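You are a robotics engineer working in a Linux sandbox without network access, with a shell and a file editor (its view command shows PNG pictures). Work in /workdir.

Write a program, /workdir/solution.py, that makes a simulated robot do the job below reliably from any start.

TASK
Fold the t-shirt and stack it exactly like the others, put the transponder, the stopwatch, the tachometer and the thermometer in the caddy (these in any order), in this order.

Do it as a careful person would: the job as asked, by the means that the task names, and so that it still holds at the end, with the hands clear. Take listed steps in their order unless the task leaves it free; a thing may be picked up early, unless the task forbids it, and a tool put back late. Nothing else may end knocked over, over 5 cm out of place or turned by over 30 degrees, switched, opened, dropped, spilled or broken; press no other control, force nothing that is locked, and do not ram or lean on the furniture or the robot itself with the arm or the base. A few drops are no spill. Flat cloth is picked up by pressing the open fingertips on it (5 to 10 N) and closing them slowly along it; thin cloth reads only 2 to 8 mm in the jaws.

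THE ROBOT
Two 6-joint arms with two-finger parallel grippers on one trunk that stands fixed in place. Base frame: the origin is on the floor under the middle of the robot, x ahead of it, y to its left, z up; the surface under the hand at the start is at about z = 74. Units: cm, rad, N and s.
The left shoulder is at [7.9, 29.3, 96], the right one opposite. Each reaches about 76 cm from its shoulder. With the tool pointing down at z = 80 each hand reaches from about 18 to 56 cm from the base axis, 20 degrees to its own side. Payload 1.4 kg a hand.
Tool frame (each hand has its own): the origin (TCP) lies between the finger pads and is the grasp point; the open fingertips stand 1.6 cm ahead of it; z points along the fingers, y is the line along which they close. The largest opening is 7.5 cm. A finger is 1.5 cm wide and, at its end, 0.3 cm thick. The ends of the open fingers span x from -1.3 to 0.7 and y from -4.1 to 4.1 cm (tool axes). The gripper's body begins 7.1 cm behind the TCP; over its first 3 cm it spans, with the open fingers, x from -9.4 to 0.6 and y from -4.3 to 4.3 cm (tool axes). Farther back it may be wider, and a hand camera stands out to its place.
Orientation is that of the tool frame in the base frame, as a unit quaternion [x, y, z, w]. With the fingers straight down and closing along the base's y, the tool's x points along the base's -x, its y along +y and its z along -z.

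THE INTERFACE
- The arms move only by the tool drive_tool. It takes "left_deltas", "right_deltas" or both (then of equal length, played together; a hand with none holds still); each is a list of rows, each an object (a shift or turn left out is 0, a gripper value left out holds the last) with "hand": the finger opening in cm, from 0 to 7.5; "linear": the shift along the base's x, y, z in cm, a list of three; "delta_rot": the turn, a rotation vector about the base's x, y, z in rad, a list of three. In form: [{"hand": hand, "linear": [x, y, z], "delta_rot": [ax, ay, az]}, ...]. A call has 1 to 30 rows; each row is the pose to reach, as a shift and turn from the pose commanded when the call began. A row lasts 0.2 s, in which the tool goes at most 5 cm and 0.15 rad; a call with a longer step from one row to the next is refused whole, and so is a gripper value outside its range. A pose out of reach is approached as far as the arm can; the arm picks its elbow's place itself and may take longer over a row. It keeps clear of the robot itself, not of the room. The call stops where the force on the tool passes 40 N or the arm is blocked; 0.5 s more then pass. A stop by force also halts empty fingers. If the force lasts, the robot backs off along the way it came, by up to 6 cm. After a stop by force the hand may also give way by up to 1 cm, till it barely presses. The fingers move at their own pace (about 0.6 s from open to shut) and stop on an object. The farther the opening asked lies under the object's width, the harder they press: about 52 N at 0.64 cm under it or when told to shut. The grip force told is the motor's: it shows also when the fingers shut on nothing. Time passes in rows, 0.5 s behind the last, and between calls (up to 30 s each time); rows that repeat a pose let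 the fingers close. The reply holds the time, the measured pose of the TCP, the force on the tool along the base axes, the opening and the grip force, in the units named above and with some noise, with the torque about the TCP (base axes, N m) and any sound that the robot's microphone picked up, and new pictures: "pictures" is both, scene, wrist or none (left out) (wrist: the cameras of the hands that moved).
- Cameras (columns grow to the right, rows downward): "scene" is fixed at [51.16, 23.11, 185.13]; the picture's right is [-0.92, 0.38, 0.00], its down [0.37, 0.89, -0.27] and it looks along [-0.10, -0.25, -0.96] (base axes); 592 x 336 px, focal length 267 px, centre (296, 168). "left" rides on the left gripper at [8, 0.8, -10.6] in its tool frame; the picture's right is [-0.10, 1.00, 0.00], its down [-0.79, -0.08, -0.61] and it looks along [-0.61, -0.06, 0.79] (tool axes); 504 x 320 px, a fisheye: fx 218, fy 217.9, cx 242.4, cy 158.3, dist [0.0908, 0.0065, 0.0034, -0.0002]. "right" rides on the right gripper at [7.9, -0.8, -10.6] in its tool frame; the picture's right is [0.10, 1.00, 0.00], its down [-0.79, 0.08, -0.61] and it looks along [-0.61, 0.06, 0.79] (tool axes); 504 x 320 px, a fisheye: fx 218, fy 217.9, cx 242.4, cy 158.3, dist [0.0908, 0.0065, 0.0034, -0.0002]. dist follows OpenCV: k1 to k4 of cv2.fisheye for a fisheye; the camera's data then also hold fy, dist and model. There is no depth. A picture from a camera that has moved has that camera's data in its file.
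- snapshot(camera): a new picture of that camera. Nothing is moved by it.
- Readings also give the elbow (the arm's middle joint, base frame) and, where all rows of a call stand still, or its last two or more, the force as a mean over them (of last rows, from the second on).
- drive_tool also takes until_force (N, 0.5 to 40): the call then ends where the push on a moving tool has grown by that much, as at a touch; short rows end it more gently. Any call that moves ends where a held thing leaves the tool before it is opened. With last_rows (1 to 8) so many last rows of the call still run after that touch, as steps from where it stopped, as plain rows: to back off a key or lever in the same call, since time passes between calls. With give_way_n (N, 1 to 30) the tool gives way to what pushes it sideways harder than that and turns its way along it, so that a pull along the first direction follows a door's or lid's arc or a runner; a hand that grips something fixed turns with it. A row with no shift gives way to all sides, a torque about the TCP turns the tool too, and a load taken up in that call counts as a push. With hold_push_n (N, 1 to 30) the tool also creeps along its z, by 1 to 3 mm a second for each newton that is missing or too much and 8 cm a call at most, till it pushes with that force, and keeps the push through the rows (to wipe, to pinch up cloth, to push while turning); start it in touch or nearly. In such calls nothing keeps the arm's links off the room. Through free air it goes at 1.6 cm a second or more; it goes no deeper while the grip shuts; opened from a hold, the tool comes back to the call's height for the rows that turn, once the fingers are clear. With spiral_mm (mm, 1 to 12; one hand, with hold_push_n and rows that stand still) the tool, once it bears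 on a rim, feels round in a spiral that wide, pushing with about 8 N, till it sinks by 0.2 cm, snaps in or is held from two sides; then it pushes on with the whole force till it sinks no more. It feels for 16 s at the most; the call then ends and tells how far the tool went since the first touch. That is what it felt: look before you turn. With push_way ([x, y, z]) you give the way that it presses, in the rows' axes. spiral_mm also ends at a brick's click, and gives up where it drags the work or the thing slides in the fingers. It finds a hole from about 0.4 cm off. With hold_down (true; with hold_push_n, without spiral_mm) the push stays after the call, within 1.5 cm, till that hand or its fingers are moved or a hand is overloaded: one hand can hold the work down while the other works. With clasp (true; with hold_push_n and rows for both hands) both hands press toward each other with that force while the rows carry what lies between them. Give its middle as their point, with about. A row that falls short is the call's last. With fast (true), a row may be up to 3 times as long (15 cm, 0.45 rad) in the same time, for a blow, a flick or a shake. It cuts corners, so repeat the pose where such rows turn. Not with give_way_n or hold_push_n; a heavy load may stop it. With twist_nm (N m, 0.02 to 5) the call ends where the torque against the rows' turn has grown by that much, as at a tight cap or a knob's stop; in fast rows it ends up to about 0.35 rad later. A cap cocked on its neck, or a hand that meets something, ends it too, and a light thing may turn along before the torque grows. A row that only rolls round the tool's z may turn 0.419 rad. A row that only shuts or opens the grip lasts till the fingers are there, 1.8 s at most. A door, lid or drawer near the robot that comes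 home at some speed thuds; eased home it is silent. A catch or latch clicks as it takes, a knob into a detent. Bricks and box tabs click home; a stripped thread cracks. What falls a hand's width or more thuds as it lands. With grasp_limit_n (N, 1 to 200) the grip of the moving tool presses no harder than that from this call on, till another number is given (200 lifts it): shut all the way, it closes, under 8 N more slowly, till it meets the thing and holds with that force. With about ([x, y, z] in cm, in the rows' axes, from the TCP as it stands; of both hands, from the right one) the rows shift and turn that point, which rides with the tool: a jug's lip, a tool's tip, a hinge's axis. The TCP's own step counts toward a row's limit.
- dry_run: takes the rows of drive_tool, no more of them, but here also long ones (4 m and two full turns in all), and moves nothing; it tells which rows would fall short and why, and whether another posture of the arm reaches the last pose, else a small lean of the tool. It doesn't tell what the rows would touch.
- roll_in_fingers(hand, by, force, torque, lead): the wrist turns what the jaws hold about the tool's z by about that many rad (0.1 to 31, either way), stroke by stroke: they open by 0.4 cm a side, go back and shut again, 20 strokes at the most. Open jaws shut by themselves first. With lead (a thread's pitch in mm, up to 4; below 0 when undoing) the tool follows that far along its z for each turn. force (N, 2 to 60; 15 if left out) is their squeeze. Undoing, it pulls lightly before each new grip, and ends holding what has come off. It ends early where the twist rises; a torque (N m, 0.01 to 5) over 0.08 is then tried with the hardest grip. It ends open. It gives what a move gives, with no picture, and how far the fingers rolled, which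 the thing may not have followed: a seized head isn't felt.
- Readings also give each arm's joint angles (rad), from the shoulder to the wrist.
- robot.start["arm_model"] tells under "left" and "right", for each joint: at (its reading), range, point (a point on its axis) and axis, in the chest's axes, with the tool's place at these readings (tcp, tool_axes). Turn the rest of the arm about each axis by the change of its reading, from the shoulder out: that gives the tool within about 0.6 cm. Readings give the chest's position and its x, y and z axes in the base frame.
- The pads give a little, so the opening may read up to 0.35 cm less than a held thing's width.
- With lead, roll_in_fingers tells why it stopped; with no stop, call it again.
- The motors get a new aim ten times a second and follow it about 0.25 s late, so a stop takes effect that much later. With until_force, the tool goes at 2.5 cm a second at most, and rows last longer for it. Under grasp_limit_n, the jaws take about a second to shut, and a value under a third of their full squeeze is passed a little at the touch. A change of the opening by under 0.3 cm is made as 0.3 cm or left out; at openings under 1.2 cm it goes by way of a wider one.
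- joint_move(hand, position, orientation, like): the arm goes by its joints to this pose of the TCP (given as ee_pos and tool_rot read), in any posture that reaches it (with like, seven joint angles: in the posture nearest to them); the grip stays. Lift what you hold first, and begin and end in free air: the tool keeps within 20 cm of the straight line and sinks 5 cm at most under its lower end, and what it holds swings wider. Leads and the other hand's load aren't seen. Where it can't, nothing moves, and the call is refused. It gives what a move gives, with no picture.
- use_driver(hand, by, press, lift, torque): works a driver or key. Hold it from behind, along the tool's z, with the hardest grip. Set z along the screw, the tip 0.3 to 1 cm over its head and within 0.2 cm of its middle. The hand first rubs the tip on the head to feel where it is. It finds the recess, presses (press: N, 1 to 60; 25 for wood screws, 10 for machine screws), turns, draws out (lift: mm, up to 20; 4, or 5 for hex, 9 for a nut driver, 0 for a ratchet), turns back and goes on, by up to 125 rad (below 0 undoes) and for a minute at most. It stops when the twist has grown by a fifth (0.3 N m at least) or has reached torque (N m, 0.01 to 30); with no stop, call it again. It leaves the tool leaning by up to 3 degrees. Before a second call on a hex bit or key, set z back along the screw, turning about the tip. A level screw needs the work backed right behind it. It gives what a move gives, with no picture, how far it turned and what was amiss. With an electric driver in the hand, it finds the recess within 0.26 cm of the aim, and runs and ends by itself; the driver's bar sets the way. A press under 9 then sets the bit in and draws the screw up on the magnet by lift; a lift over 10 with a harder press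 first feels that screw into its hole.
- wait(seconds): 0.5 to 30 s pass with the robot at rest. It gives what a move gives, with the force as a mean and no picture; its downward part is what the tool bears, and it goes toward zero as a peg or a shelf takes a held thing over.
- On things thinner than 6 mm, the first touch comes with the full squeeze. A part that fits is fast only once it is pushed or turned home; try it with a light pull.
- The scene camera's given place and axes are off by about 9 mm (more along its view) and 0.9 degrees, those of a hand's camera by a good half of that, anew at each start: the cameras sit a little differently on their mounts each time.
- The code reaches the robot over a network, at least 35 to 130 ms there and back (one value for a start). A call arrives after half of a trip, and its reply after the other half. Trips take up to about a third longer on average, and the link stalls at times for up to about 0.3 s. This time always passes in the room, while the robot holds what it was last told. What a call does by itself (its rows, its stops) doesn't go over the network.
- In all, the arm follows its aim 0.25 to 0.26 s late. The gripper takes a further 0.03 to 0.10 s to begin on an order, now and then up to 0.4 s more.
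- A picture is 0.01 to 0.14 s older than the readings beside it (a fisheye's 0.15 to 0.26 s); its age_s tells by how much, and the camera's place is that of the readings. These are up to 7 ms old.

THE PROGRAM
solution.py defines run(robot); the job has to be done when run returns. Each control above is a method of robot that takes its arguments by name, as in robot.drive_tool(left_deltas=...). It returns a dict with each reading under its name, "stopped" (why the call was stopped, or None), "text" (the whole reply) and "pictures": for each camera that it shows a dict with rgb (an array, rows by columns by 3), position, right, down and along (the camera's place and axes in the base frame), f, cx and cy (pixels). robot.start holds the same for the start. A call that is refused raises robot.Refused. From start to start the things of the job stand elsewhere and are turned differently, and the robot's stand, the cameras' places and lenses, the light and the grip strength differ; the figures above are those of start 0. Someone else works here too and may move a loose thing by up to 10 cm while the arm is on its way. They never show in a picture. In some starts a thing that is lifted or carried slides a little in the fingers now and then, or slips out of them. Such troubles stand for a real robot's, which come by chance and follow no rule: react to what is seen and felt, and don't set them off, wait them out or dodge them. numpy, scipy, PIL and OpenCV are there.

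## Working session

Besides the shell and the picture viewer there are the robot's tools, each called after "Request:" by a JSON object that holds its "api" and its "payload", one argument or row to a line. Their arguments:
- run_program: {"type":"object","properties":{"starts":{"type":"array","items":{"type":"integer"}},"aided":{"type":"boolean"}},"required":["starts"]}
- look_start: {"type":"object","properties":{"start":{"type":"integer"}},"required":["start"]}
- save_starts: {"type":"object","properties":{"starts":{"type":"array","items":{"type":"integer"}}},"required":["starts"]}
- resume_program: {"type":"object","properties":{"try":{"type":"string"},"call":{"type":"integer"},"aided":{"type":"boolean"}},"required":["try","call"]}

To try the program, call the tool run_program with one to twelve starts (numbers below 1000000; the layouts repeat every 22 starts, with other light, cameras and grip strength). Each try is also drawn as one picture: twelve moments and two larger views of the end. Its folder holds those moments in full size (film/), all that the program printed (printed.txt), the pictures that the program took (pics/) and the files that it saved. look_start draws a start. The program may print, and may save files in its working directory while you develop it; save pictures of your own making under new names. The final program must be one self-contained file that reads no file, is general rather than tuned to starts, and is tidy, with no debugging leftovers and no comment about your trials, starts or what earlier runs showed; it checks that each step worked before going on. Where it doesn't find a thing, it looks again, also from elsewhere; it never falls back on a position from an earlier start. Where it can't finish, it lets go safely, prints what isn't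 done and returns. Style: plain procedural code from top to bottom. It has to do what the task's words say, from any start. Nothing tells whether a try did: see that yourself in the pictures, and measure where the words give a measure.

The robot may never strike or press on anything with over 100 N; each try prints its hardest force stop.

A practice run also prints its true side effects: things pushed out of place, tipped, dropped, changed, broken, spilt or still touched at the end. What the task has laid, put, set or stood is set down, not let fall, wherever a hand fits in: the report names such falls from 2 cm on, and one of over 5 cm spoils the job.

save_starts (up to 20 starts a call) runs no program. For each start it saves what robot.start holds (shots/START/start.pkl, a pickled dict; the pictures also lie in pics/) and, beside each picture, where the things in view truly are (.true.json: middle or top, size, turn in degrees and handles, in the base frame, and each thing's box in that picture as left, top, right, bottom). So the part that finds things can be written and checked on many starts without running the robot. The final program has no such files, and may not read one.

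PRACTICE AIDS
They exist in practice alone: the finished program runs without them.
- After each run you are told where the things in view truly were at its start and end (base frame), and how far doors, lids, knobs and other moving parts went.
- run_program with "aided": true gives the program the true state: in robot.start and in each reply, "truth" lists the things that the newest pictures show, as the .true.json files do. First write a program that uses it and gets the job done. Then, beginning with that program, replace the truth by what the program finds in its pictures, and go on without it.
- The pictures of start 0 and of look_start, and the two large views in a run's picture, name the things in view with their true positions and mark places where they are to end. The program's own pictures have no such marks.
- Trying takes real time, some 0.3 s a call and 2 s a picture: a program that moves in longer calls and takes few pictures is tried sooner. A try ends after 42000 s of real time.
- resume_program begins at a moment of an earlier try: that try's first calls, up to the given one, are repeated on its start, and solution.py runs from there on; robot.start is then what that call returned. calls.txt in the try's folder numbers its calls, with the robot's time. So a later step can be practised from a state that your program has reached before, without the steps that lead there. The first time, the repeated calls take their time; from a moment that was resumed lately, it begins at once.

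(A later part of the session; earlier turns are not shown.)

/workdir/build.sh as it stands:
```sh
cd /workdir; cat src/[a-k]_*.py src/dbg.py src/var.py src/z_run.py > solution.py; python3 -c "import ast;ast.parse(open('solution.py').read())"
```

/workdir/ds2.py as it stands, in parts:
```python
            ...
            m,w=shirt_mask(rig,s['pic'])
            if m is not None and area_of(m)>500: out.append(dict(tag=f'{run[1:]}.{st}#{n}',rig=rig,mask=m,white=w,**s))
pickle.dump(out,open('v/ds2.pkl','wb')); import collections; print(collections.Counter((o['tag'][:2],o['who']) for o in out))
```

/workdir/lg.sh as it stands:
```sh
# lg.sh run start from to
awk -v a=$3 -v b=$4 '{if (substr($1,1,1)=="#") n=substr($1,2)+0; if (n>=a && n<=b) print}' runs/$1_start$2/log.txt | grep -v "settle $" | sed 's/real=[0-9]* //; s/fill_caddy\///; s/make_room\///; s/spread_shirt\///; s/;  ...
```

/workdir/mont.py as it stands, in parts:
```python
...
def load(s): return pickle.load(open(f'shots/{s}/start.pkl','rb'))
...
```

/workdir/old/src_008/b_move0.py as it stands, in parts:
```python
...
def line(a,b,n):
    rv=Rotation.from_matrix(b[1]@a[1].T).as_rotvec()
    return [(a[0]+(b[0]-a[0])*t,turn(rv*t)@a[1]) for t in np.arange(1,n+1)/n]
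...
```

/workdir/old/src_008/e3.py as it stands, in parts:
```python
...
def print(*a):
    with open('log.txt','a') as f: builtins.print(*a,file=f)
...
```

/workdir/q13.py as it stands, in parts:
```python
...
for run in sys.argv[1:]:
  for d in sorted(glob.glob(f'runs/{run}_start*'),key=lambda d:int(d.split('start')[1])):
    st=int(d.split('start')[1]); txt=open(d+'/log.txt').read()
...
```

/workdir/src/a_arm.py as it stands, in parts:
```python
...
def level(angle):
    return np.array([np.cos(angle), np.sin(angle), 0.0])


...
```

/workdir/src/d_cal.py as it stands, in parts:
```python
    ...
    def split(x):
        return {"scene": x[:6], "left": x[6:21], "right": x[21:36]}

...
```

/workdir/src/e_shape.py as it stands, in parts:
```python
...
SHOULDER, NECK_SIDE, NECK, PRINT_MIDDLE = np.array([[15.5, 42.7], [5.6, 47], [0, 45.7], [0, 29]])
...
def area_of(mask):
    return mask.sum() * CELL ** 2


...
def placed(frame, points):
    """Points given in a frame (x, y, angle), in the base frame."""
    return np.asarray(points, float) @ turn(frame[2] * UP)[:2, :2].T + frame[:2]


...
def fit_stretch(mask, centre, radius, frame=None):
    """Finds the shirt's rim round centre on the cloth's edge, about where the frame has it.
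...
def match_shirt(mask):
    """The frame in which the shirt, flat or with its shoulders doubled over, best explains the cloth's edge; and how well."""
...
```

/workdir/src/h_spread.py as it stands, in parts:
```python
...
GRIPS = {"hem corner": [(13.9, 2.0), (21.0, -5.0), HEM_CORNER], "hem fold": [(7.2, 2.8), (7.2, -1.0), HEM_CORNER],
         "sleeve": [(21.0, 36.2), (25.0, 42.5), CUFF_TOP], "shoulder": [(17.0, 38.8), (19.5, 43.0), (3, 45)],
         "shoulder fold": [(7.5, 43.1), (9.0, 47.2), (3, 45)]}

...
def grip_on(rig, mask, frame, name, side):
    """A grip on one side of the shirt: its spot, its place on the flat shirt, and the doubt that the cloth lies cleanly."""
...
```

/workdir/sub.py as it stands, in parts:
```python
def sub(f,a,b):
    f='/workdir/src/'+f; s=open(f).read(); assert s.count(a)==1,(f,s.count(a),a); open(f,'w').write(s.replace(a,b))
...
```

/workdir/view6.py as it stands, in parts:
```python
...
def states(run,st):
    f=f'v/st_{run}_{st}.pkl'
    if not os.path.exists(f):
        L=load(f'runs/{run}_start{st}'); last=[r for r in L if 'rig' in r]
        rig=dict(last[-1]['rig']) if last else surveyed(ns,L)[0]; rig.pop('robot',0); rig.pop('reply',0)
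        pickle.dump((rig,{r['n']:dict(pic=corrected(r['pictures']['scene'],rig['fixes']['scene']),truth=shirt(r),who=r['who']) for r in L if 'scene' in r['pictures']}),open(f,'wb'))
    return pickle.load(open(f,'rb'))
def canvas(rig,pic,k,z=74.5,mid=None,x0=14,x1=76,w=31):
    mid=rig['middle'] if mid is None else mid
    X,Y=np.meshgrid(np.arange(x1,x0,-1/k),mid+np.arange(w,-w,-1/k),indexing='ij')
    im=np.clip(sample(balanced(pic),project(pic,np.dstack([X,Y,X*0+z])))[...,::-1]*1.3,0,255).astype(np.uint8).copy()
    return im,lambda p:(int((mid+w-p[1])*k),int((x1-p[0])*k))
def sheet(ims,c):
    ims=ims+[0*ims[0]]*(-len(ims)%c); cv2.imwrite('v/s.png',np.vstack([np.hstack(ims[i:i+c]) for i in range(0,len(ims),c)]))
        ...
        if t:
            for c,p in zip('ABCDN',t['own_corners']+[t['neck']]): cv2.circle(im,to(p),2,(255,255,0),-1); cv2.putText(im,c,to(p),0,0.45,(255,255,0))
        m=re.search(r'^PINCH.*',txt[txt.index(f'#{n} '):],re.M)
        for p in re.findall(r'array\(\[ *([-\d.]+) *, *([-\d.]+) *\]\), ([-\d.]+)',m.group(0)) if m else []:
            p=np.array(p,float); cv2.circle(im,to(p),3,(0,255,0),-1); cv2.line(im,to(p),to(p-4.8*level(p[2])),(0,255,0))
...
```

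```bash
cd /workdir && export OMP_NUM_THREADS=1; grep -B3 "^STRIP" runs/023_start44/log.txt | cut -c1-150; sed -i 's/look_at_shirt \*\\nLOOK/look_at_shirt[^\\n]*\\n(?:[^#].*\\n)*?LOOK/' q13.py; grep finditer q13.py
```

```text
#112 t=230.1 real=1936 fold_sides/look_at_shirt/withdraw L[ 22.3  41.7 100.7] F[-1 -1 -2] g3.53/0 R[ 21.9 -34.9 100.9] F[-2  1 -2] g3.47/0 
#113 t=None real=1936 fold_sides/look_at_shirt 
LOOK A[ 33.5 -16.7  74.2] B[ 52.4 -17.2  74.4] C[43.8 16.2 74.3] D[51.7 17.7 74.5] N[48.1 27.8 74.2] top 76.7 open 0.55
STRIP [11.8 11.4 10.7 10.3 10.  10.2 10.8] [10.4 10.9 11.5 11.6 11.  10.2  9.5] neck 0.11 [-1.  -0.7] v [ 0.4  1.  47.5] umax 11.8 white 61.5 axis 1.7
    for m in re.finditer(r'#(\d+) t=None \S*look_at_shirt[^\n]*\n(?:[^#].*\n)*?LOOK.*\nSTRIP',txt):
```

```bash
cd /workdir && export OMP_NUM_THREADS=1; sed -i 's/t=None \\S\*look_at_shirt/t=None real=\\d+ \\S*look_at_shirt/' q13.py; python q13.py 019 023 | sed 's/  */ /g; s/\[ /[/g'
```

```text
far-held 019:21#177 BAD neck: near 7.1 far 17.4 | print: near nan far nan vnan | width [22.4 22.4 20.5 20.1 20.6 23.4 24.5] [0.0,0.0],[0.0,0.0],[0.0,4],[0.7,2.4],[0.7,0.9]
far-held 019:23#97 ok neck: near 8.9 far 13.2 | print: near 7.1 far 11.3 v31.3 | width [21.5 19.6 18.1 17.7 18.4 20.7 22.1] [0.0,0.2],[0.0,0.2],[0.0,0.0],[0.0,0.0],[0.0,0.0]
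far-held 019:23#121 BAD neck: near 8.2 far 14.7 | print: near 8.4 far 10.1 v31.4 | width [20.8 19.6 18.7 18.1 18.5 20.8 22.9] [0.0,0.0],[0.0,0.0],[0.0,4],[0.4,0.5],[0.4,0.4]
far-held 019:25#98 BAD neck: near 9.7 far 13.7 | print: near 10.6 far 9.4 v31.7 | width [18.1 19.5 19.5 19.6 20. 22.1 23.3] [0.0,0.9],[0.0,0.9],[0.0,4],[0.0,1.5],[0.0,0.1]
far-held 019:26#108 ok neck: near 9.3 far 13.8 | print: near 10.5 far 10.5 v32.0 | width [22.2 20.4 20.6 20.7 21. 21.9 23.1] [0.0,0.0],[0.0,0.0],[1.1,4],[0.0,0.1],[0.0,0.0]
far-held 019:28#145 BAD neck: near 4.9 far 16.9 | print: near nan far nan vnan | width [19.2 18.4 17.6 16.7 17.4 20.1 21.8] [0.0,0.0],[0.0,0.0],[0.0,4],[1.0,2.6],[0.7,2.2]
far-held 019:29#114 BAD neck: near 9.1 far 15.0 | print: near 10.5 far 10.2 v31.9 | width [21.6 20.6 20.2 19.8 20.7 22.2 24.2] [0.0,0.0],[0.0,0.0],[0.0,4],[0.0,0.4],[0.0,0.0]
far-held 019:29#131 BAD neck: near 9.1 far 14.6 | print: near 9.5 far 10.4 v31.7 | width [22.8 21.7 20.8 19.8 19.9 22.1 23.7] [0.0,0.3],[0.0,0.3],[0.0,4],[0.0,4],[0.0,3.2]
far-held 019:31#83 ok neck: near 7.3 far 14.2 | print: near 7.8 far 10.6 v32.1 | width [20.9 20.6 19. 18.3 18.3 20.2 21.6] [0.0,0.0],[0.0,0.0],[0.0,4],[0.0,0.0],[0.0,0.0]
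far-held 023:33#106 BAD neck: near 8.3 far 10.7 | print: near nan far nan vnan | width [21.1 21. 20.2 18.9 18. 17.5 19. ] [0.0,0.0],[0.0,0.0],[1.7,3.1],[0.7,0.7],[0.6,0.7]
far-held 023:33#130 ok neck: near 9.1 far 11.1 | print: near 12.5 far 7.0 v31.5 | width [21.8 22. 21.5 20.8 19.6 19.4 20.2] [0.0,0.0],[0.0,0.0],[3.0,3.6],[0.1,0.0],[0.0,0.0]
far-held 023:33#215 ok neck: near 7.9 far 10.7 | print: near 10.1 far 8.8 v30.3 | width [19.8 18.6 18.9 19.1 18.9 18.7 18.7] [0.0,0.0],[0.0,0.0],[0.0,2.0],[0.0,0.0],[0.0,0.0]
far-held 023:34#206 ok neck: near 8.1 far 10.4 | print: near 11.5 far 8.3 v31.7 | width [20.9 20.8 20.6 20.3 19.8 19.3 18.6] [0.0,0.0],[0.0,0.0],[0.5,4],[0.0,2.7],[0.0,1.5]
far-held 023:35#200 ok neck: near 9.0 far 11.0 | print: near 12.9 far 8.0 v31.8 | width [20.4 20.5 21. 21.4 21. 20. 20. ] [0.0,0.0],[0.0,0.0],[0.2,2.1],[0.8,0.6],[0.8,0.4]
far-held 023:35#283 ok neck: near 9.3 far 9.3 | print: near 10.2 far 8.7 v31.1 | width [20.2 18.2 18.6 18.9 18.9 18.8 18.6] [0.0,0.0],[0.0,0.0],[0.6,4],[0.0,0.6],[0.0,0.0]
far-held 023:36#156 ok neck: near 9.0 far 11.5 | print: near 12.6 far 8.5 v32.2 | width [20.4 20.9 21.3 20.9 21.1 21. 20.6] [0.0,0.0],[0.0,0.0],[2.1,4],[0.1,0.4],[0.0,0.0]
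far-held 023:37#172 ok neck: near 9.1 far 11.6 | print: near 12.5 far 8.3 v31.5 | width [20.9 20.9 20.6 20.7 20.8 21.1 20.7] [0.0,0.2],[0.0,0.2],[3.2,4],[0.7,1.5],[0.6,0.5]
far-held 023:37#326 ok neck: near 8.9 far 11.0 | print: near 12.1 far 9.2 v31.2 | width [22. 21.4 21.4 21.4 21.3 20.6 19.8] [0.2,0.4],[0.2,0.4],[1.8,4],[0.0,1.0],[0.0,0.0]
far-held 023:38#202 ok neck: near 9.3 far 10.9 | print: near 10.4 far 10.0 v29.9 | width [18.5 19.3 20.3 20.6 20.5 20.5 20.2] [0.0,0.0],[0.0,0.0],[0.0,2.9],[0.6,1.4],[0.6,1.7]
far-held 023:40#135 ok neck: near 8.6 far 10.2 | print: near 10.5 far 9.4 v31.4 | width [22.3 20.4 20. 20. 19.8 19.4 18.8] [0.0,0.0],[0.0,0.0],[1.2,4],[0.0,0.9],[0.0,0.0]
far-held 023:42#223 BAD neck: near 7.6 far 11.1 | print: near nan far nan vnan | width [20.5 19.8 18.6 17.8 18.3 18.8 18.6] [0.0,1.0],[0.0,1.0],[0.0,2.8],[0.0,0.1],[0.0,0.0]
far-held 023:43#393 ok neck: near 8.9 far 11.1 | print: near 11.9 far 7.5 v31.8 | width [20.8 19.1 19.2 19.4 19.4 20.1 20. ] [0.0,0.0],[0.0,0.0],[0.0,4],[0.0,0.4],[0.0,0.0]
near-held 019:21#143 BAD neck: near 13.4 far 18.6 | print: near 12.0 far 17.4 v33.8 | width [31.1 30.7 29.5 29.5 29.4 31.2 32. ] [0.0,0.0],[0.0,0.0],[1.8,3.0],[1.2,0.3],[1.5,0.3]
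near-held 019:26#84 BAD neck: near 12.5 far 10.5 | print: near 11.5 far 9.3 v31.6 | width [26.8 25.2 21.6 20.3 20.8 22. 23. ] [3.0,0.0],[2.6,0.0],[4,0.0],[0.4,0.0],[0.0,0.0]
near-held 019:27#104 BAD neck: near 8.5 far 13.8 | print: near 12.8 far 8.6 v31.3 | width [24.8 21.9 20.4 20.2 21.3 22.3 22.3] [0.0,0.0],[0.0,0.0],[3.8,0.9],[1.3,1.2],[1.2,1.1]
near-held 019:27#128 BAD neck: near 15.5 far 9.5 | print: near nan far nan vnan | width [26.5 24.6 23.6 23.3 24.4 25.5 25. ] [0.7,0.0],[0.7,0.0],[2.4,4],[0.0,0.1],[0.0,0.0]
near-held 019:30#121 BAD neck: near 17.4 far 11.4 | print: near 15.0 far 10.2 v31.6 | width [26.4 25.8 25.7 25. 25.2 28. 28.7] [0.0,0.0],[0.0,0.0],[0.4,4],[0.0,0.1],[0.6,0.0]
near-held 019:30#138 BAD neck: near 17.1 far 11.8 | print: near 11.5 far 12.3 v31.3 | width [20.1 22.3 23.6 23.9 23.8 28.4 28.9] [0.0,0.4],[0.0,0.4],[0.6,3.4],[0.1,0.3],[0.1,0.0]
near-held 019:32#141 BAD neck: near 12.4 far 11.2 | print: near 10.9 far 10.4 v31.3 | width [22.6 22.5 22.2 20.8 21.2 24. 23.6] [0.0,0.0],[0.0,0.0],[0.0,4],[0.0,0.2],[0.0,0.0]
near-held 023:37#95 ok neck: near 8.3 far 11.4 | print: near 9.2 far 10.6 v33.4 | width [22.3 21. 20.8 20. 19.8 19.3 19.7] [0.0,0.4],[0.3,0.4],[0.0,2.0],[0.0,0.0],[0.0,0.0]
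near-held 023:37#403 ok neck: near 9.3 far 12.0 | print: near 9.6 far 12.1 v31.9 | width [22.2 22.8 22.6 22.3 21.7 20.8 21.3] [1.2,0.3],[1.0,0.3],[3.4,0.0],[0.0,0.0],[0.0,0.0]
near-held 023:38#410 BAD neck: near 10.3 far 12.7 | print: near 11.4 far 10.1 v35.7 | width [21.3 23.3 22.4 22.1 21.5 21.8 22.9] [0.0,0.0],[0.0,0.0],[3.0,4],[2.4,0.7],[2.5,0.4]
near-held 023:41#110 BAD neck: near 7.5 far 13.2 | print: near 10.2 far 9.6 v29.8 | width [15.4 17.4 17.8 18.7 19.8 20.4 20.8] [0.0,2.0],[0.9,1.2],[0.5,4],[0.0,0.8],[0.0,0.0]
near-held 023:41#185 BAD neck: near 7.0 far 13.2 | print: near nan far nan vnan | width [15.7 15.7 17. 19.4 19.9 20.1 20.3] [0.0,0.7],[0.7,0.7],[0.0,3.5],[0.0,0.0],[0.0,0.0]
near-held 023:43#105 BAD neck: near 5.2 far 16.2 | print: near nan far nan vnan | width [17.3 18.8 19.4 19.7 19.5 19.8 21.4] [0.1,0.0],[0.1,0.0],[4,1.9],[0.0,0.0],[0.0,0.0]
near-held 023:43#136 ok neck: near 8.4 far 11.0 | print: near 8.0 far 11.5 v30.2 | width [23.1 21.9 21.9 20.7 19.5 19.2 19.4] [0.0,0.0],[0.0,0.0],[0.4,3.7],[2.4,1.3],[2.0,1.3]
near-held 023:43#305 ok neck: near 7.6 far 12.9 | print: near 8.3 far 13.1 v31.1 | width [20.4 21.7 22.1 22. 21.4 20.8 20.5] [0.0,0.7],[0.4,0.7],[0.7,4],[0.0,0.4],[0.0,0.0]
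near-held 023:44#113 ok neck: near 9.6 far 10.7 | print: near 11.1 far 9.9 v32.0 | width [22.2 22.3 22.3 21.9 21. 20.4 20.3] [0.0,0.0],[0.0,0.0],[4,4],[0.4,0.6],[0.3,0.0]
```

```bash
cd /workdir && export OMP_NUM_THREADS=1; ls runs | cut -c1-3 | uniq -c | tr '\n' ' '; echo; cat > q14.py <<'E'
# before/after pictures of lays of one kind: q14.py name runs...
from view6 import *
import glob
ims=[]
for run in sys.argv[2:]:
  for d in sorted(glob.glob(f'runs/{run}_start*'),key=lambda d:int(d.split('start')[1])):
    st=int(d.split('start')[1]); txt=open(d+'/log.txt').read()
    parts=re.split(r'(?=^#\d+ t=None real=\d+ \S*look_at_shirt)',txt,flags=re.M)[1:]
    for a,b in zip(parts,parts[1:]):
        m=re.search(r'^RELAY (\w+) .*',a,re.M)
        if not m or not re.match(sys.argv[1],m.group(1)) or 'LANDED' not in a: continue
        rig,S=states(run,st)
        for part in (a,b):
            n=int(part.split()[0][1:]); im,to=canvas(rig,S[n]['pic'],2.6); t=S[n]['truth']
            if t:
                for c,p in zip('ABCDN',t['own_corners']+[t['neck']]): cv2.putText(im,c,to(p),0,0.4,(255,255,0))
            for p in re.findall(r'array\(\[ *([-\d.]+) *, *([-\d.]+) *\]\), ([-\d.]+)',re.search(r'^PINCH.*',a,re.M).group(0)) if part is a else []:
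                p=np.array(p,float); cv2.circle(im,to(p),3,(0,255,0),-1); cv2.line(im,to(p),to(p-4.8*level(p[2])),(0,255,0))
            cv2.putText(im,f"{run[1:]}.{st}#{n}" if part is a else '->',(3,12),0,0.4,(0,0,0)); ims.append(im)
sheet(ims,12); print(len(ims)//2)
E
python q14.py top 017 018 019
```

```text
      1 003       1 004       6 005       6 006      12 007      12 008      12 009      12 010       4 011       2 012       1 013       1 014      12 015      12 016      12 017      12 018      12 019       1 020       1 021       1 022      12 023 
8
```

View /workdir/v/s.png

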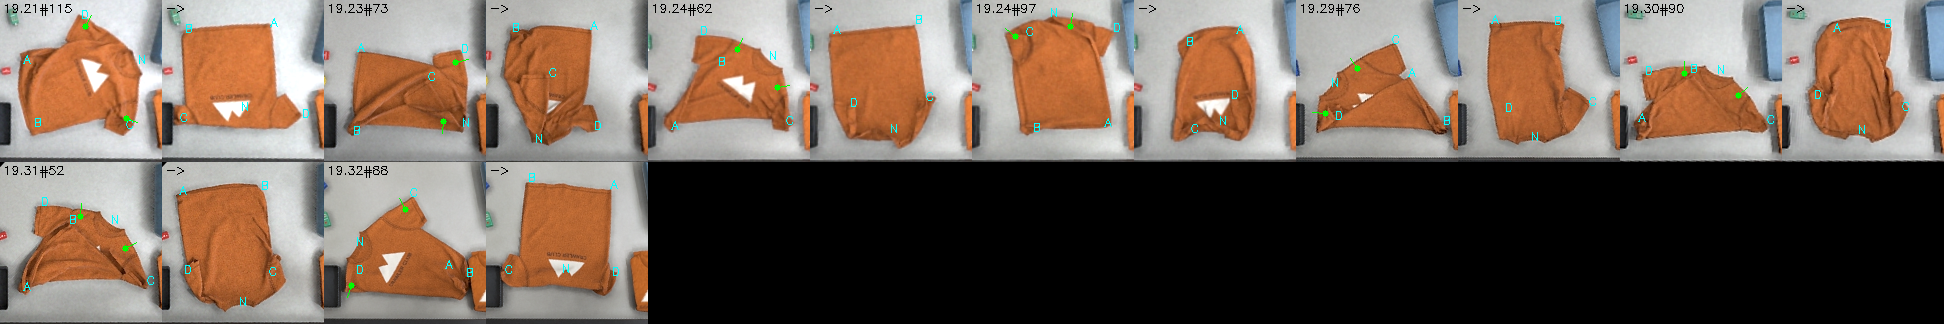

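```bash
cd /workdir && export OMP_NUM_THREADS=1; cat sub.py; python ds2.py 023; python - <<'E'
from sub import *
sub('h_spread.py','''"shoulder fold": [(7.5, 43.1), (9.0, 47.2), (3, 45)]}''','''"yoke": [(11.3, 41.5), (13.4, 46.3), (3, 45)], "shoulder fold": [(7.5, 43.1), (9.0, 47.2), (3, 45)]}''')
E
sh build.sh; cat > n16.py <<'E'
from view6 import *
D=[o for o in pickle.load(open('v/ds2.pkl','rb')) if re.match(sys.argv[1],o['tag'])]
for o in D:
    rig=dict(o['rig']); rig['failed grips']=[]; mask,white=o['mask'],o['white']; frame,score=match_shirt(mask); t=o['truth']
    g={(n,s):grip_on(rig,mask,frame,n,s) for n in GRIPS for s in (1,-1)}
    print(o['tag'],f"A{area_of(mask):.0f} neck{fit_stretch(mask,NECK,12)[1]:.2f} sc{score:.2f} a{frame[2]%6.283:.1f} dN{np.linalg.norm(placed(frame,NECK)-t['neck'][:2]):.0f}",*[f"{n[:3]}{n[-4:-3]}:{g[n,1]['doubt']:.1f},{g[n,-1]['doubt']:.1f}" for n in GRIPS if 'hem f' not in n])
E
echo triangles; python n16.py '23\.(39#(67|81|146|207|234|160)|38#(121|347|108)|34#(82|97|132|147|161)|35#(73|126|140|259|87)|36#(84|98|112|125)|37#(64|250|265)|40#(75|89)|41#(124|140)|42#(69|83|97|131|250)|43#(250|361)|33#191)$'; echo doubled;  python n16.py '23\.(33#75|34#174|35#(109|153)|37#(127|221|278)|38#(375|382)|41#(75|153)|42#(110|144)|43#(205|263))$'
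```

```text
def sub(f,a,b):
    f='/workdir/src/'+f; s=open(f).read(); assert s.count(a)==1,(f,s.count(a),a); open(f,'w').write(s.replace(a,b))
def fn(f,name,new):
    import re
    f='/workdir/src/'+f; s=open(f).read(); m=re.search(r'^def '+name+r'\(.*?(?=^\S|\Z)',s,re.S|re.M); assert m,name
    open(f,'w').write(s[:m.start()]+(new.strip('\n')+'\n\n\n' if new else '')+s[m.end():])
Counter({('23', 'fold_sides/look_at_shirt'): 245, ('19', 'fold_sides/look_at_shirt'): 107})
triangles
23.33#191 A868 neck0.12 sc0.46 a5.3 dN12 hemr:4.0,4.0 slee:4.0,3.5 shol:1.1,0.6 yoky:0.6,0.6 shof:0.6,0.6
23.34#82 A991 neck0.06 sc0.71 a4.1 dN1 hemr:4.0,4.0 slee:3.3,0.0 shol:0.0,0.0 yoky:0.0,0.0 shof:0.0,0.0
23.34#97 A847 neck0.21 sc0.36 a5.3 dN1 hemr:4.0,4.0 slee:0.0,4.0 shol:1.4,0.7 yoky:0.9,0.7 shof:0.9,0.7
23.34#132 A822 neck0.15 sc0.37 a4.0 dN2 hemr:4.0,4.0 slee:4.0,0.8 shol:0.2,0.4 yoky:0.0,0.1 shof:0.0,0.1
23.34#147 A798 neck0.14 sc0.24 a5.6 dN1 hemr:4.0,4.0 slee:2.4,4.0 shol:0.4,0.1 yoky:0.0,0.0 shof:0.0,0.0
23.34#161 A953 neck0.18 sc0.51 a5.3 dN1 hemr:4.0,4.0 slee:0.0,4.0 shol:0.6,0.7 yoky:0.6,0.5 shof:0.6,0.5
23.35#73 A1106 neck0.16 sc0.39 a5.7 dN2 hemr:4.0,4.0 slee:0.0,1.9 shol:1.0,0.1 yoky:0.6,0.3 shof:0.6,0.0
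23.35#87 A777 neck0.21 sc0.31 a6.2 dN19 hemr:2.6,4.0 slee:4.0,4.0 shol:4.0,3.8 yoky:4.0,4.0 shof:4.0,4.0
23.35#126 A981 neck0.15 sc0.37 a5.4 dN1 hemr:4.0,4.0 slee:0.2,4.0 shol:0.2,0.7 yoky:0.2,0.7 shof:0.2,0.7
23.35#140 A982 neck0.24 sc0.46 a5.4 dN3 hemr:3.9,4.0 slee:0.0,4.0 shol:1.4,3.4 yoky:1.4,2.9 shof:1.4,2.7
23.35#259 A1113 neck0.08 sc0.65 a4.0 dN0 hemr:4.0,4.0 slee:1.0,0.0 shol:0.0,0.0 yoky:0.0,0.0 shof:0.0,0.0
23.36#84 A927 neck0.16 sc0.38 a4.2 dN2 hemr:4.0,4.0 slee:3.6,3.5 shol:0.0,0.7 yoky:0.0,0.5 shof:0.0,0.5
23.36#98 A801 neck0.15 sc0.37 a4.3 dN1 hemr:4.0,4.0 slee:4.0,0.0 shol:0.6,0.1 yoky:0.3,0.0 shof:0.3,0.0
23.36#112 A763 neck0.17 sc0.47 a0.1 dN42 hemr:4.0,4.0 slee:4.0,4.0 shol:4.0,4.0 yoky:4.0,4.0 shof:4.0,4.0
23.36#125 A1025 neck0.09 sc0.77 a5.2 dN1 hemr:4.0,4.0 slee:0.0,1.2 shol:0.0,0.0 yoky:0.0,0.0 shof:0.0,0.0
23.37#64 A992 neck0.04 sc0.71 a4.1 dN1 hemr:4.0,4.0 slee:2.7,0.0 shol:0.0,0.0 yoky:0.0,0.0 shof:0.0,0.0
23.37#250 A952 neck0.15 sc0.42 a4.2 dN3 hemr:4.0,4.0 slee:4.0,0.0 shol:0.2,0.3 yoky:0.2,0.2 shof:0.2,0.2
23.37#265 A862 neck0.17 sc0.41 a3.2 dN41 hemr:4.0,4.0 slee:4.0,4.0 shol:3.5,4.0 yoky:4.0,4.0 shof:4.0,4.0
23.38#108 A824 neck0.24 sc0.43 a5.2 dN1 hemr:4.0,4.0 slee:1.4,4.0 shol:1.3,2.5 yoky:1.3,1.1 shof:1.3,0.9
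23.38#121 A846 neck0.17 sc0.41 a4.0 dN14 hemr:4.0,2.8 slee:4.0,4.0 shol:3.9,4.0 yoky:4.0,4.0 shof:4.0,4.0
23.38#347 A1143 neck0.15 sc0.40 a3.7 dN2 hemr:4.0,4.0 slee:3.6,2.9 shol:0.2,0.3 yoky:0.2,0.2 shof:0.2,0.2
23.39#67 A899 neck0.11 sc0.43 a4.3 dN1 hemr:4.0,4.0 slee:2.6,3.5 shol:0.0,0.0 yoky:0.0,0.0 shof:0.0,0.0
23.39#81 A724 neck0.15 sc0.31 a4.3 dN3 hemr:4.0,4.0 slee:4.0,0.7 shol:0.5,0.1 yoky:0.2,0.0 shof:0.2,0.0
23.39#146 A875 neck0.15 sc0.41 a4.1 dN0 hemr:4.0,4.0 slee:4.0,0.4 shol:0.9,0.0 yoky:0.5,0.0 shof:0.4,0.0
23.39#160 A751 neck0.23 sc0.39 a5.9 dN37 hemr:4.0,4.0 slee:4.0,4.0 shol:4.0,4.0 yoky:4.0,4.0 shof:4.0,4.0
23.39#207 A1017 neck0.12 sc0.59 a4.1 dN1 hemr:4.0,4.0 slee:4.0,0.0 shol:1.3,0.0 yoky:0.7,0.0 shof:0.2,0.0
23.39#234 A1124 neck0.07 sc0.58 a3.8 dN1 hemr:4.0,4.0 slee:2.3,0.0 shol:0.0,0.0 yoky:0.0,0.0 shof:0.0,0.0
23.40#75 A1008 neck0.12 sc0.71 a4.0 dN2 hemr:4.0,4.0 slee:4.0,0.0 shol:0.0,0.0 yoky:0.0,0.0 shof:0.0,0.0
23.40#89 A933 neck0.20 sc0.29 a3.4 dN42 hemr:4.0,2.7 slee:4.0,4.0 shol:4.0,4.0 yoky:4.0,4.0 shof:4.0,4.0
23.41#124 A841 neck0.11 sc0.29 a5.5 dN4 hemr:4.0,4.0 slee:3.7,4.0 shol:0.9,0.0 yoky:0.0,0.0 shof:0.0,0.0
23.41#140 A809 neck0.21 sc0.38 a5.9 dN43 hemr:4.0,4.0 slee:4.0,4.0 shol:4.0,4.0 yoky:4.0,4.0 shof:4.0,4.0
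23.42#69 A962 neck0.09 sc0.40 a5.3 dN1 hemr:4.0,4.0 slee:2.8,3.1 shol:0.0,0.0 yoky:0.0,0.0 shof:0.0,0.0
23.42#83 A926 neck0.14 sc0.48 a5.3 dN1 hemr:4.0,4.0 slee:0.0,4.0 shol:0.0,0.1 yoky:0.0,0.0 shof:0.0,0.0
23.42#97 A880 neck0.24 sc0.44 a4.2 dN0 hemr:4.0,4.0 slee:4.0,0.0 shol:2.9,1.7 yoky:2.5,1.7 shof:2.3,1.7
23.42#131 A966 neck0.17 sc0.45 a5.4 dN0 hemr:4.0,4.0 slee:0.0,4.0 shol:0.2,0.4 yoky:0.2,0.3 shof:0.2,0.3
23.42#250 A1114 neck0.06 sc0.73 a4.0 dN1 hemr:4.0,3.9 slee:3.9,0.1 shol:0.0,0.0 yoky:0.0,0.0 shof:0.0,0.0
23.43#250 A904 neck0.24 sc0.47 a4.0 dN1 hemr:4.0,4.0 slee:4.0,0.0 shol:3.9,1.4 yoky:3.5,1.4 shof:3.6,1.4
23.43#361 A1093 neck0.18 sc0.64 a4.7 dN18 hemr:0.0,0.8 slee:4.0,0.6 shol:4.0,3.5 yoky:4.0,4.0 shof:4.0,4.0
doubled
23.33#75 A1115 neck0.26 sc0.73 a1.5 dN18 hemr:0.0,0.6 slee:3.1,2.2 shol:3.8,3.6 yoky:4.0,4.0 shof:4.0,4.0
23.34#174 A1168 neck0.25 sc0.90 a1.6 dN26 hemr:0.5,0.1 slee:4.0,3.9 shol:4.0,4.0 yoky:4.0,4.0 shof:4.0,4.0
23.35#109 A1183 neck0.29 sc0.81 a1.5 dN27 hemr:0.1,0.0 slee:4.0,4.0 shol:4.0,4.0 yoky:4.0,4.0 shof:4.0,4.0
23.35#153 A1130 neck0.25 sc0.71 a1.6 dN25 hemr:0.0,0.0 slee:4.0,3.5 shol:4.0,4.0 yoky:4.0,4.0 shof:4.0,4.0
23.37#127 A984 neck0.26 sc0.63 a1.3 dN31 hemr:0.4,1.0 slee:4.0,4.0 shol:4.0,4.0 yoky:4.0,4.0 shof:4.0,4.0
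23.37#221 A1020 neck0.25 sc0.79 a1.5 dN24 hemr:0.0,0.4 slee:3.6,4.0 shol:4.0,4.0 yoky:4.0,4.0 shof:4.0,4.0
23.37#278 A1196 neck0.29 sc0.86 a1.6 dN27 hemr:0.0,0.0 slee:4.0,4.0 shol:4.0,4.0 yoky:4.0,4.0 shof:4.0,4.0
23.38#375 A999 neck0.25 sc0.81 a1.6 dN25 hemr:0.0,0.8 slee:4.0,3.7 shol:4.0,4.0 yoky:4.0,4.0 shof:4.0,4.0
23.38#382 A1200 neck0.24 sc0.89 a1.6 dN23 hemr:0.9,0.0 slee:4.0,3.8 shol:4.0,4.0 yoky:4.0,4.0 shof:4.0,4.0
23.41#75 A1127 neck0.27 sc0.69 a1.6 dN16 hemr:0.0,0.1 slee:3.5,2.0 shol:3.7,3.3 yoky:4.0,4.0 shof:4.0,4.0
23.41#153 A1037 neck0.30 sc0.78 a1.6 dN25 hemr:2.3,0.2 slee:4.0,4.0 shol:4.0,4.0 yoky:4.0,4.0 shof:4.0,4.0
23.42#110 A1079 neck0.28 sc0.69 a1.6 dN25 hemr:0.0,0.0 slee:4.0,4.0 shol:4.0,4.0 yoky:4.0,4.0 shof:4.0,4.0
23.42#144 A1128 neck0.29 sc0.79 a1.5 dN26 hemr:0.0,0.0 slee:3.7,3.6 shol:4.0,4.0 yoky:4.0,4.0 shof:4.0,4.0
23.43#205 A1138 neck0.31 sc0.65 a1.5 dN24 hemr:0.0,0.0 slee:4.0,4.0 shol:4.0,4.0 yoky:4.0,4.0 shof:4.0,4.0
23.43#263 A1183 neck0.27 sc0.79 a1.5 dN27 hemr:0.0,0.0 slee:4.0,4.0 shol:4.0,4.0 yoky:4.0,4.0 shof:4.0,4.0
```

```bash
cd /workdir && export OMP_NUM_THREADS=1; for a in "41 89 94" "41 100 100" "41 175 175" "43 220 220" "43 295 295" "38 389 393" "35 161 166"; do set -- $a; echo "== $a"; sh lg.sh 023 $1 $2 $3 250 | grep -v "^LOOK"; done; grep -h "^PLACE\|^BOX basket" runs/023_start{38,41,43}/log.txt
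```

```text
== 41 89 94
#89 t=None fold_sides/look_at_shirt 
MATCH [51.71, -14.93, 0.26] agree 0.78 area 1508.0625 white 0.0 False
CLEAN {'hem corner': [0.0, 1.4], 'hem fold': [0.0, 1.0], 'sleeve': [0.0, 4], 'shoulder': [0.0, 0.6], 'shoulder fold': [0.0, 0.0]}
OPTION side True 2.0 twist 0.0 travel 3.32 plan 0.55
RELAY side {'left': array([27. , 20.8]), 'right': array([35.4, -15. ])} 3.3 True
PINCH {'left': (array([56.8, 25.3]), -2.0, [0.16, -0.13, -0.98], -0.4), 'right': (array([64.7, -8.3]), 2.64, [0.56, 0.24, -0.79], 0.33)}
#90 t=194.8 fold_sides/lay_anew/pinch L[57.4 27.7 76. ] F[1 0 0] g5.24/0 R[65. -12.1 78.6] F[2 1 2] g5.18/0 !! ['stopped in row 21 (right hand): the arm was blocked (hand on something outside)
#91 t=196.7 fold_sides/lay_anew/pinch/let_go L[58.3 30.3 85.4] F[-2 1 -2] g3.53/0 R[67.3 -13.6 87.6] F[-2 0 -1] g3.47/0 
#92 t=199.5 fold_sides/look_at_shirt/withdraw L[22.1 46.1 100.6] F[2 2 0] g3.53/0 R[22. -34.5 100.4] F[2 1 2] g3.47/0 
#93 t=None fold_sides/look_at_shirt 
MATCH [51.72, -14.93, 0.26] agree 0.79 area 1510.25 white 0.0 False
CLEAN {'hem corner': [0.0, 1.5], 'hem fold': [0.0, 1.0], 'sleeve': [0.0, 4], 'shoulder': [0.0, 0.5], 'shoulder fold': [0.0, 0.0]}
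OPTION side True 2.0 twist 0.01 travel 3.32 plan 2.64
OPTION top True 3.15 twist -1.87 travel 3.14 plan 9.91
RELAY side {'left': array([26.9, 20.9]), 'right': array([35.4, -15. ])} 3.3 True
PINCH {'left': (array([56.9, 25.5]), -1.97, [0.17, -0.13, -0.98], -0.39), 'right': (array([64.7, -8.3]), 2.64, [0.56, 0.24, -0.79], 0.33)}
#94 t=205.0 fold_sides/lay_anew/pinch L[57.2 28.1 75.8] F[4 0 7] g5.21/0 R[64.2 -11.9 75.6] F[2 1 5] g5.18/0 
== 41 100 100
#100 t=None fold_sides/look_at_shirt 
MATCH [45.1, -17.54, 0.09] agree 0.81 area 1501.5 white 65.1875 True
CLEAN {'hem corner': [0.0, 2.0], 'hem fold': [0.9, 1.2], 'sleeve': [0.5, 4], 'shoulder': [0.0, 0.8], 'shoulder fold': [0.0, 0.0]}
OPTION top False 3.02 twist 1.48 travel 3.14 plan 0.29
OPTION fold False 2.97 twist 0.1 travel 3.32 plan 0.07
OPTION side True 3.0 twist 0.2 travel 3.32 plan 2.42
RELAY fold {'left': array([34.3, 28.3]), 'right': array([42.6, -15.3])} 3.3 False
PINCH {'left': (array([34.4, 24.9]), -1.13, [0.02, -0.05, -1.0], 0.44), 'right': (array([38.1, -15.9]), 0.75, [0.14, -0.06, -0.99], -0.8)}
== 41 175 175
#175 t=None fold_sides/look_at_shirt 
MATCH [44.43, -17.68, 0.13] agree 0.87 area 1532.375 white 65.5625 True
CLEAN {'hem corner': [0.0, 0.7], 'hem fold': [0.7, 0.7], 'sleeve': [0.0, 3.5], 'shoulder': [0.0, 0.0], 'shoulder fold': [0.0, 0.0]}
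OPTION fold False 2.11 twist -0.11 travel 3.32 plan 0.15
RELAY fold {'left': array([34.3, 28.4]), 'right': array([42.6, -15.6])} 3.3 False
PINCH {'left': (array([31.5, 24.3]), -1.1, [0.03, -0.05, -1.0], 0.48), 'right': (array([43.6, -15.4]), 1.7, [0.48, 0.11, -0.87], 0.13)}
== 43 220 220
#220 t=None fold_sides/look_at_shirt 
MATCH [48.91, -26.21, 0.19] agree 1.04 area 1597.625 white 58.1875 True
CLEAN {'hem corner': [0.0, 2.5], 'hem fold': [0.1, 2.4], 'sleeve': [0.5, 3.0], 'shoulder': [0.0, 0.0], 'shoulder fold': [0.0, 0.0]}
OPTION top False 2.99 twist 1.38 travel 3.14 plan 0.17
OPTION fold False 2.87 twist 0.05 travel 0.24 plan 0.69
OPTION side True 3.0 twist 0.2 travel 3.38 plan 0.7
RELAY top {'left': array([23.3, 7.3]), 'right': array([22.8, -8. ])} 3.1 False
PINCH {'left': (array([47.9, 17. ]), -1.71, [0.07, -0.12, -0.99], -0.53), 'right': (array([33.2, 14.6]), -1.04, [0.35, 0.13, -0.93], 0.49)}
== 43 295 295
#295 t=None fold_sides/look_at_shirt 
MATCH [47.5, -26.47, 0.17] agree 0.75 area 1440.25 white 62.4375 True
CLEAN {'hem corner': [0.0, 0.7], 'hem fold': [0.4, 0.7], 'sleeve': [0.7, 4], 'shoulder': [0.0, 0.4], 'shoulder fold': [0.0, 0.0]}
OPTION fold False 2.22 twist 0.04 travel 3.38 plan 0.15
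OPTION side False 2.29 twist 0.03 travel 3.38 plan 0.14
RELAY fold {'left': array([33.8, 18.4]), 'right': array([44.4, -24.4])} 3.4 False
PINCH {'left': (array([34.6, 14.7]), -1.08, [0.03, -0.05, -1.0], 0.49), 'right': (array([42.7, -24.3]), 1.89, [0.17, 0.17, -0.97], 0.66)}
== 38 389 393
#389 t=None fold_sides/look_at_shirt 
MATCH [51.49, -15.79, 0.17] agree 0.57 area 1408.4375 white 0.0 False
CLEAN {'hem corner': [0.0, 0.0], 'hem fold': [0.0, 0.0], 'sleeve': [1.4, 4], 'shoulder': [2.1, 3.5], 'shoulder fold': [3.7, 4]}
OPTION side True 2.15 twist 0.29 travel 3.26 plan 0.54
RELAY side {'left': array([24.9, 18.7]), 'right': array([35.4, -15.6])} 3.3 True
PINCH {'left': (array([65.1, 24.2]), -2.31, [0.46, -0.35, -0.81], -0.58), 'right': (array([65.3, -11.1]), 2.52, [0.48, 0.31, -0.82], 0.5)}
#390 t=1128.3 fold_sides/lay_anew/pinch L[65.8 27. 75.9] F[1 0 0] g5.26/0 R[66.5 -14.7 79.1] F[-2 0 2] g5.18/0 !! ['stopped in row 21 (right hand): the arm was blocked (hand on something outside)
#391 t=1130.3 fold_sides/lay_anew/pinch/let_go L[67.4 29.1 85.1] F[8 0 1] g3.53/0 R[68.4 -16.4 88.2] F[10 2 0] g3.49/0 
#392 t=1133.3 fold_sides/look_at_shirt/withdraw L[21.9 45.6 100.5] F[3 1 2] g3.53/0 R[22. -32.8 100.4] F[3 1 2] g3.49/0 
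#393 t=None fold_sides/look_at_shirt 
MATCH [51.45, -15.74, 0.16] agree 0.55 area 1414.25 white 0.0 False
CLEAN {'hem corner': [0.0, 0.0], 'hem fold': [0.0, 0.0], 'sleeve': [1.4, 4], 'shoulder': [2.0, 3.6], 'shoulder fold': [3.5, 4]}
OPTION side True 2.15 twist 0.3 travel 3.26 plan 1.93
RELAY side {'left': array([24.7, 19. ]), 'right': array([35.4, -15.5])} 3.3 True
PINCH {'left': (array([65.3, 24.6]), -2.32, [0.47, -0.36, -0.81], -0.58), 'right': (array([65.2, -11.2]), 2.48, [0.48, 0.31, -0.82], 0.49)}
== 35 161 166
#161 t=None fold_sides/look_at_shirt 
MATCH [45.05, -22.46, -0.03] agree 0.69 area 1282.5 white 63.5625 True
CLEAN {'hem corner': [0.0, 0.0], 'hem fold': [0.0, 0.0], 'sleeve': [4, 3.6], 'shoulder': [4, 4], 'shoulder fold': [4, 4]}
OPTION side True 3.43 twist 0.54 travel 3.08 plan 1.01
OPTION side False 3.66 twist -0.04 travel 3.08 plan 0.21
RELAY side {'left': array([25.9, 12.7]), 'right': array([31.5, -18.4])} 3.1 False
PINCH {'left': (array([25.3, 10.8]), -0.75, [-0.27, -0.36, -0.89], -2.3), 'right': (array([32. , -19.4]), 0.94, [0.03, 0.05, -1.0], -0.63)}
#162 t=434.0 fold_sides/lay_anew/pinch L[23.6 13.2 78.8] F[-1 0 -1] g5.26/0 R[30.3 -21.8 79.2] F[1 -1 -1] g5.21/0 !! ["stopped in row 23 (left hand): the arm was blocked (arm near the robot's body)
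#163 t=435.5 fold_sides/lay_anew/pinch L[24.1 13.3 75.8] F[3 1 5] g5.23/0 R[30.2 -21.9 76. ] F[-1 0 2] g5.21/0 
DRY left hand would fall short: row 1 (row 1: the arm would meet the robot's body; short by 0.4 cm and 0.087 rad; another posture of the arm reaches the l
#164 t=437.9 fold_sides/lay_anew/pinch L[25.1 11.8 75.8] F[0 2 9] g0.24/53 R[31.4 -20.1 76. ] F[-1 -2 3] g0.22/53 
#165 t=445.3 fold_sides/lay_anew/glide L[60.5 10.4 107.4] F[5 -2 2] g0.24/53 R[59.9 -20.8 102.2] F[7 1 2] g0.19/53 
#166 t=449.4 fold_sides/lay_anew/glide L[26.2 12.5 77.9] F[-2 0 0] g0.24/53 R[30.9 -18.3 78.3] F[0 1 -2] g0.19/53 
LANDED {'left': array([0.4, -0.4, 0.3]), 'right': array([0.3, 0. , 0.2])} False
BOX basket [ 60.1 -35.    0.   16.1  12.7  84.5] None
PLACE [49.31, -16.04, 0.12] 1.0
BOX basket [ 62.5 -32.9   1.3  12.4  15.9  84.5] None
PLACE [49.45, -14.43, 0.18] 1.3
BOX basket [ 64.  -41.9   1.3  12.6  16.1  84.5] None
PLACE [51.56, -23.36, 0.24] 2.3
```

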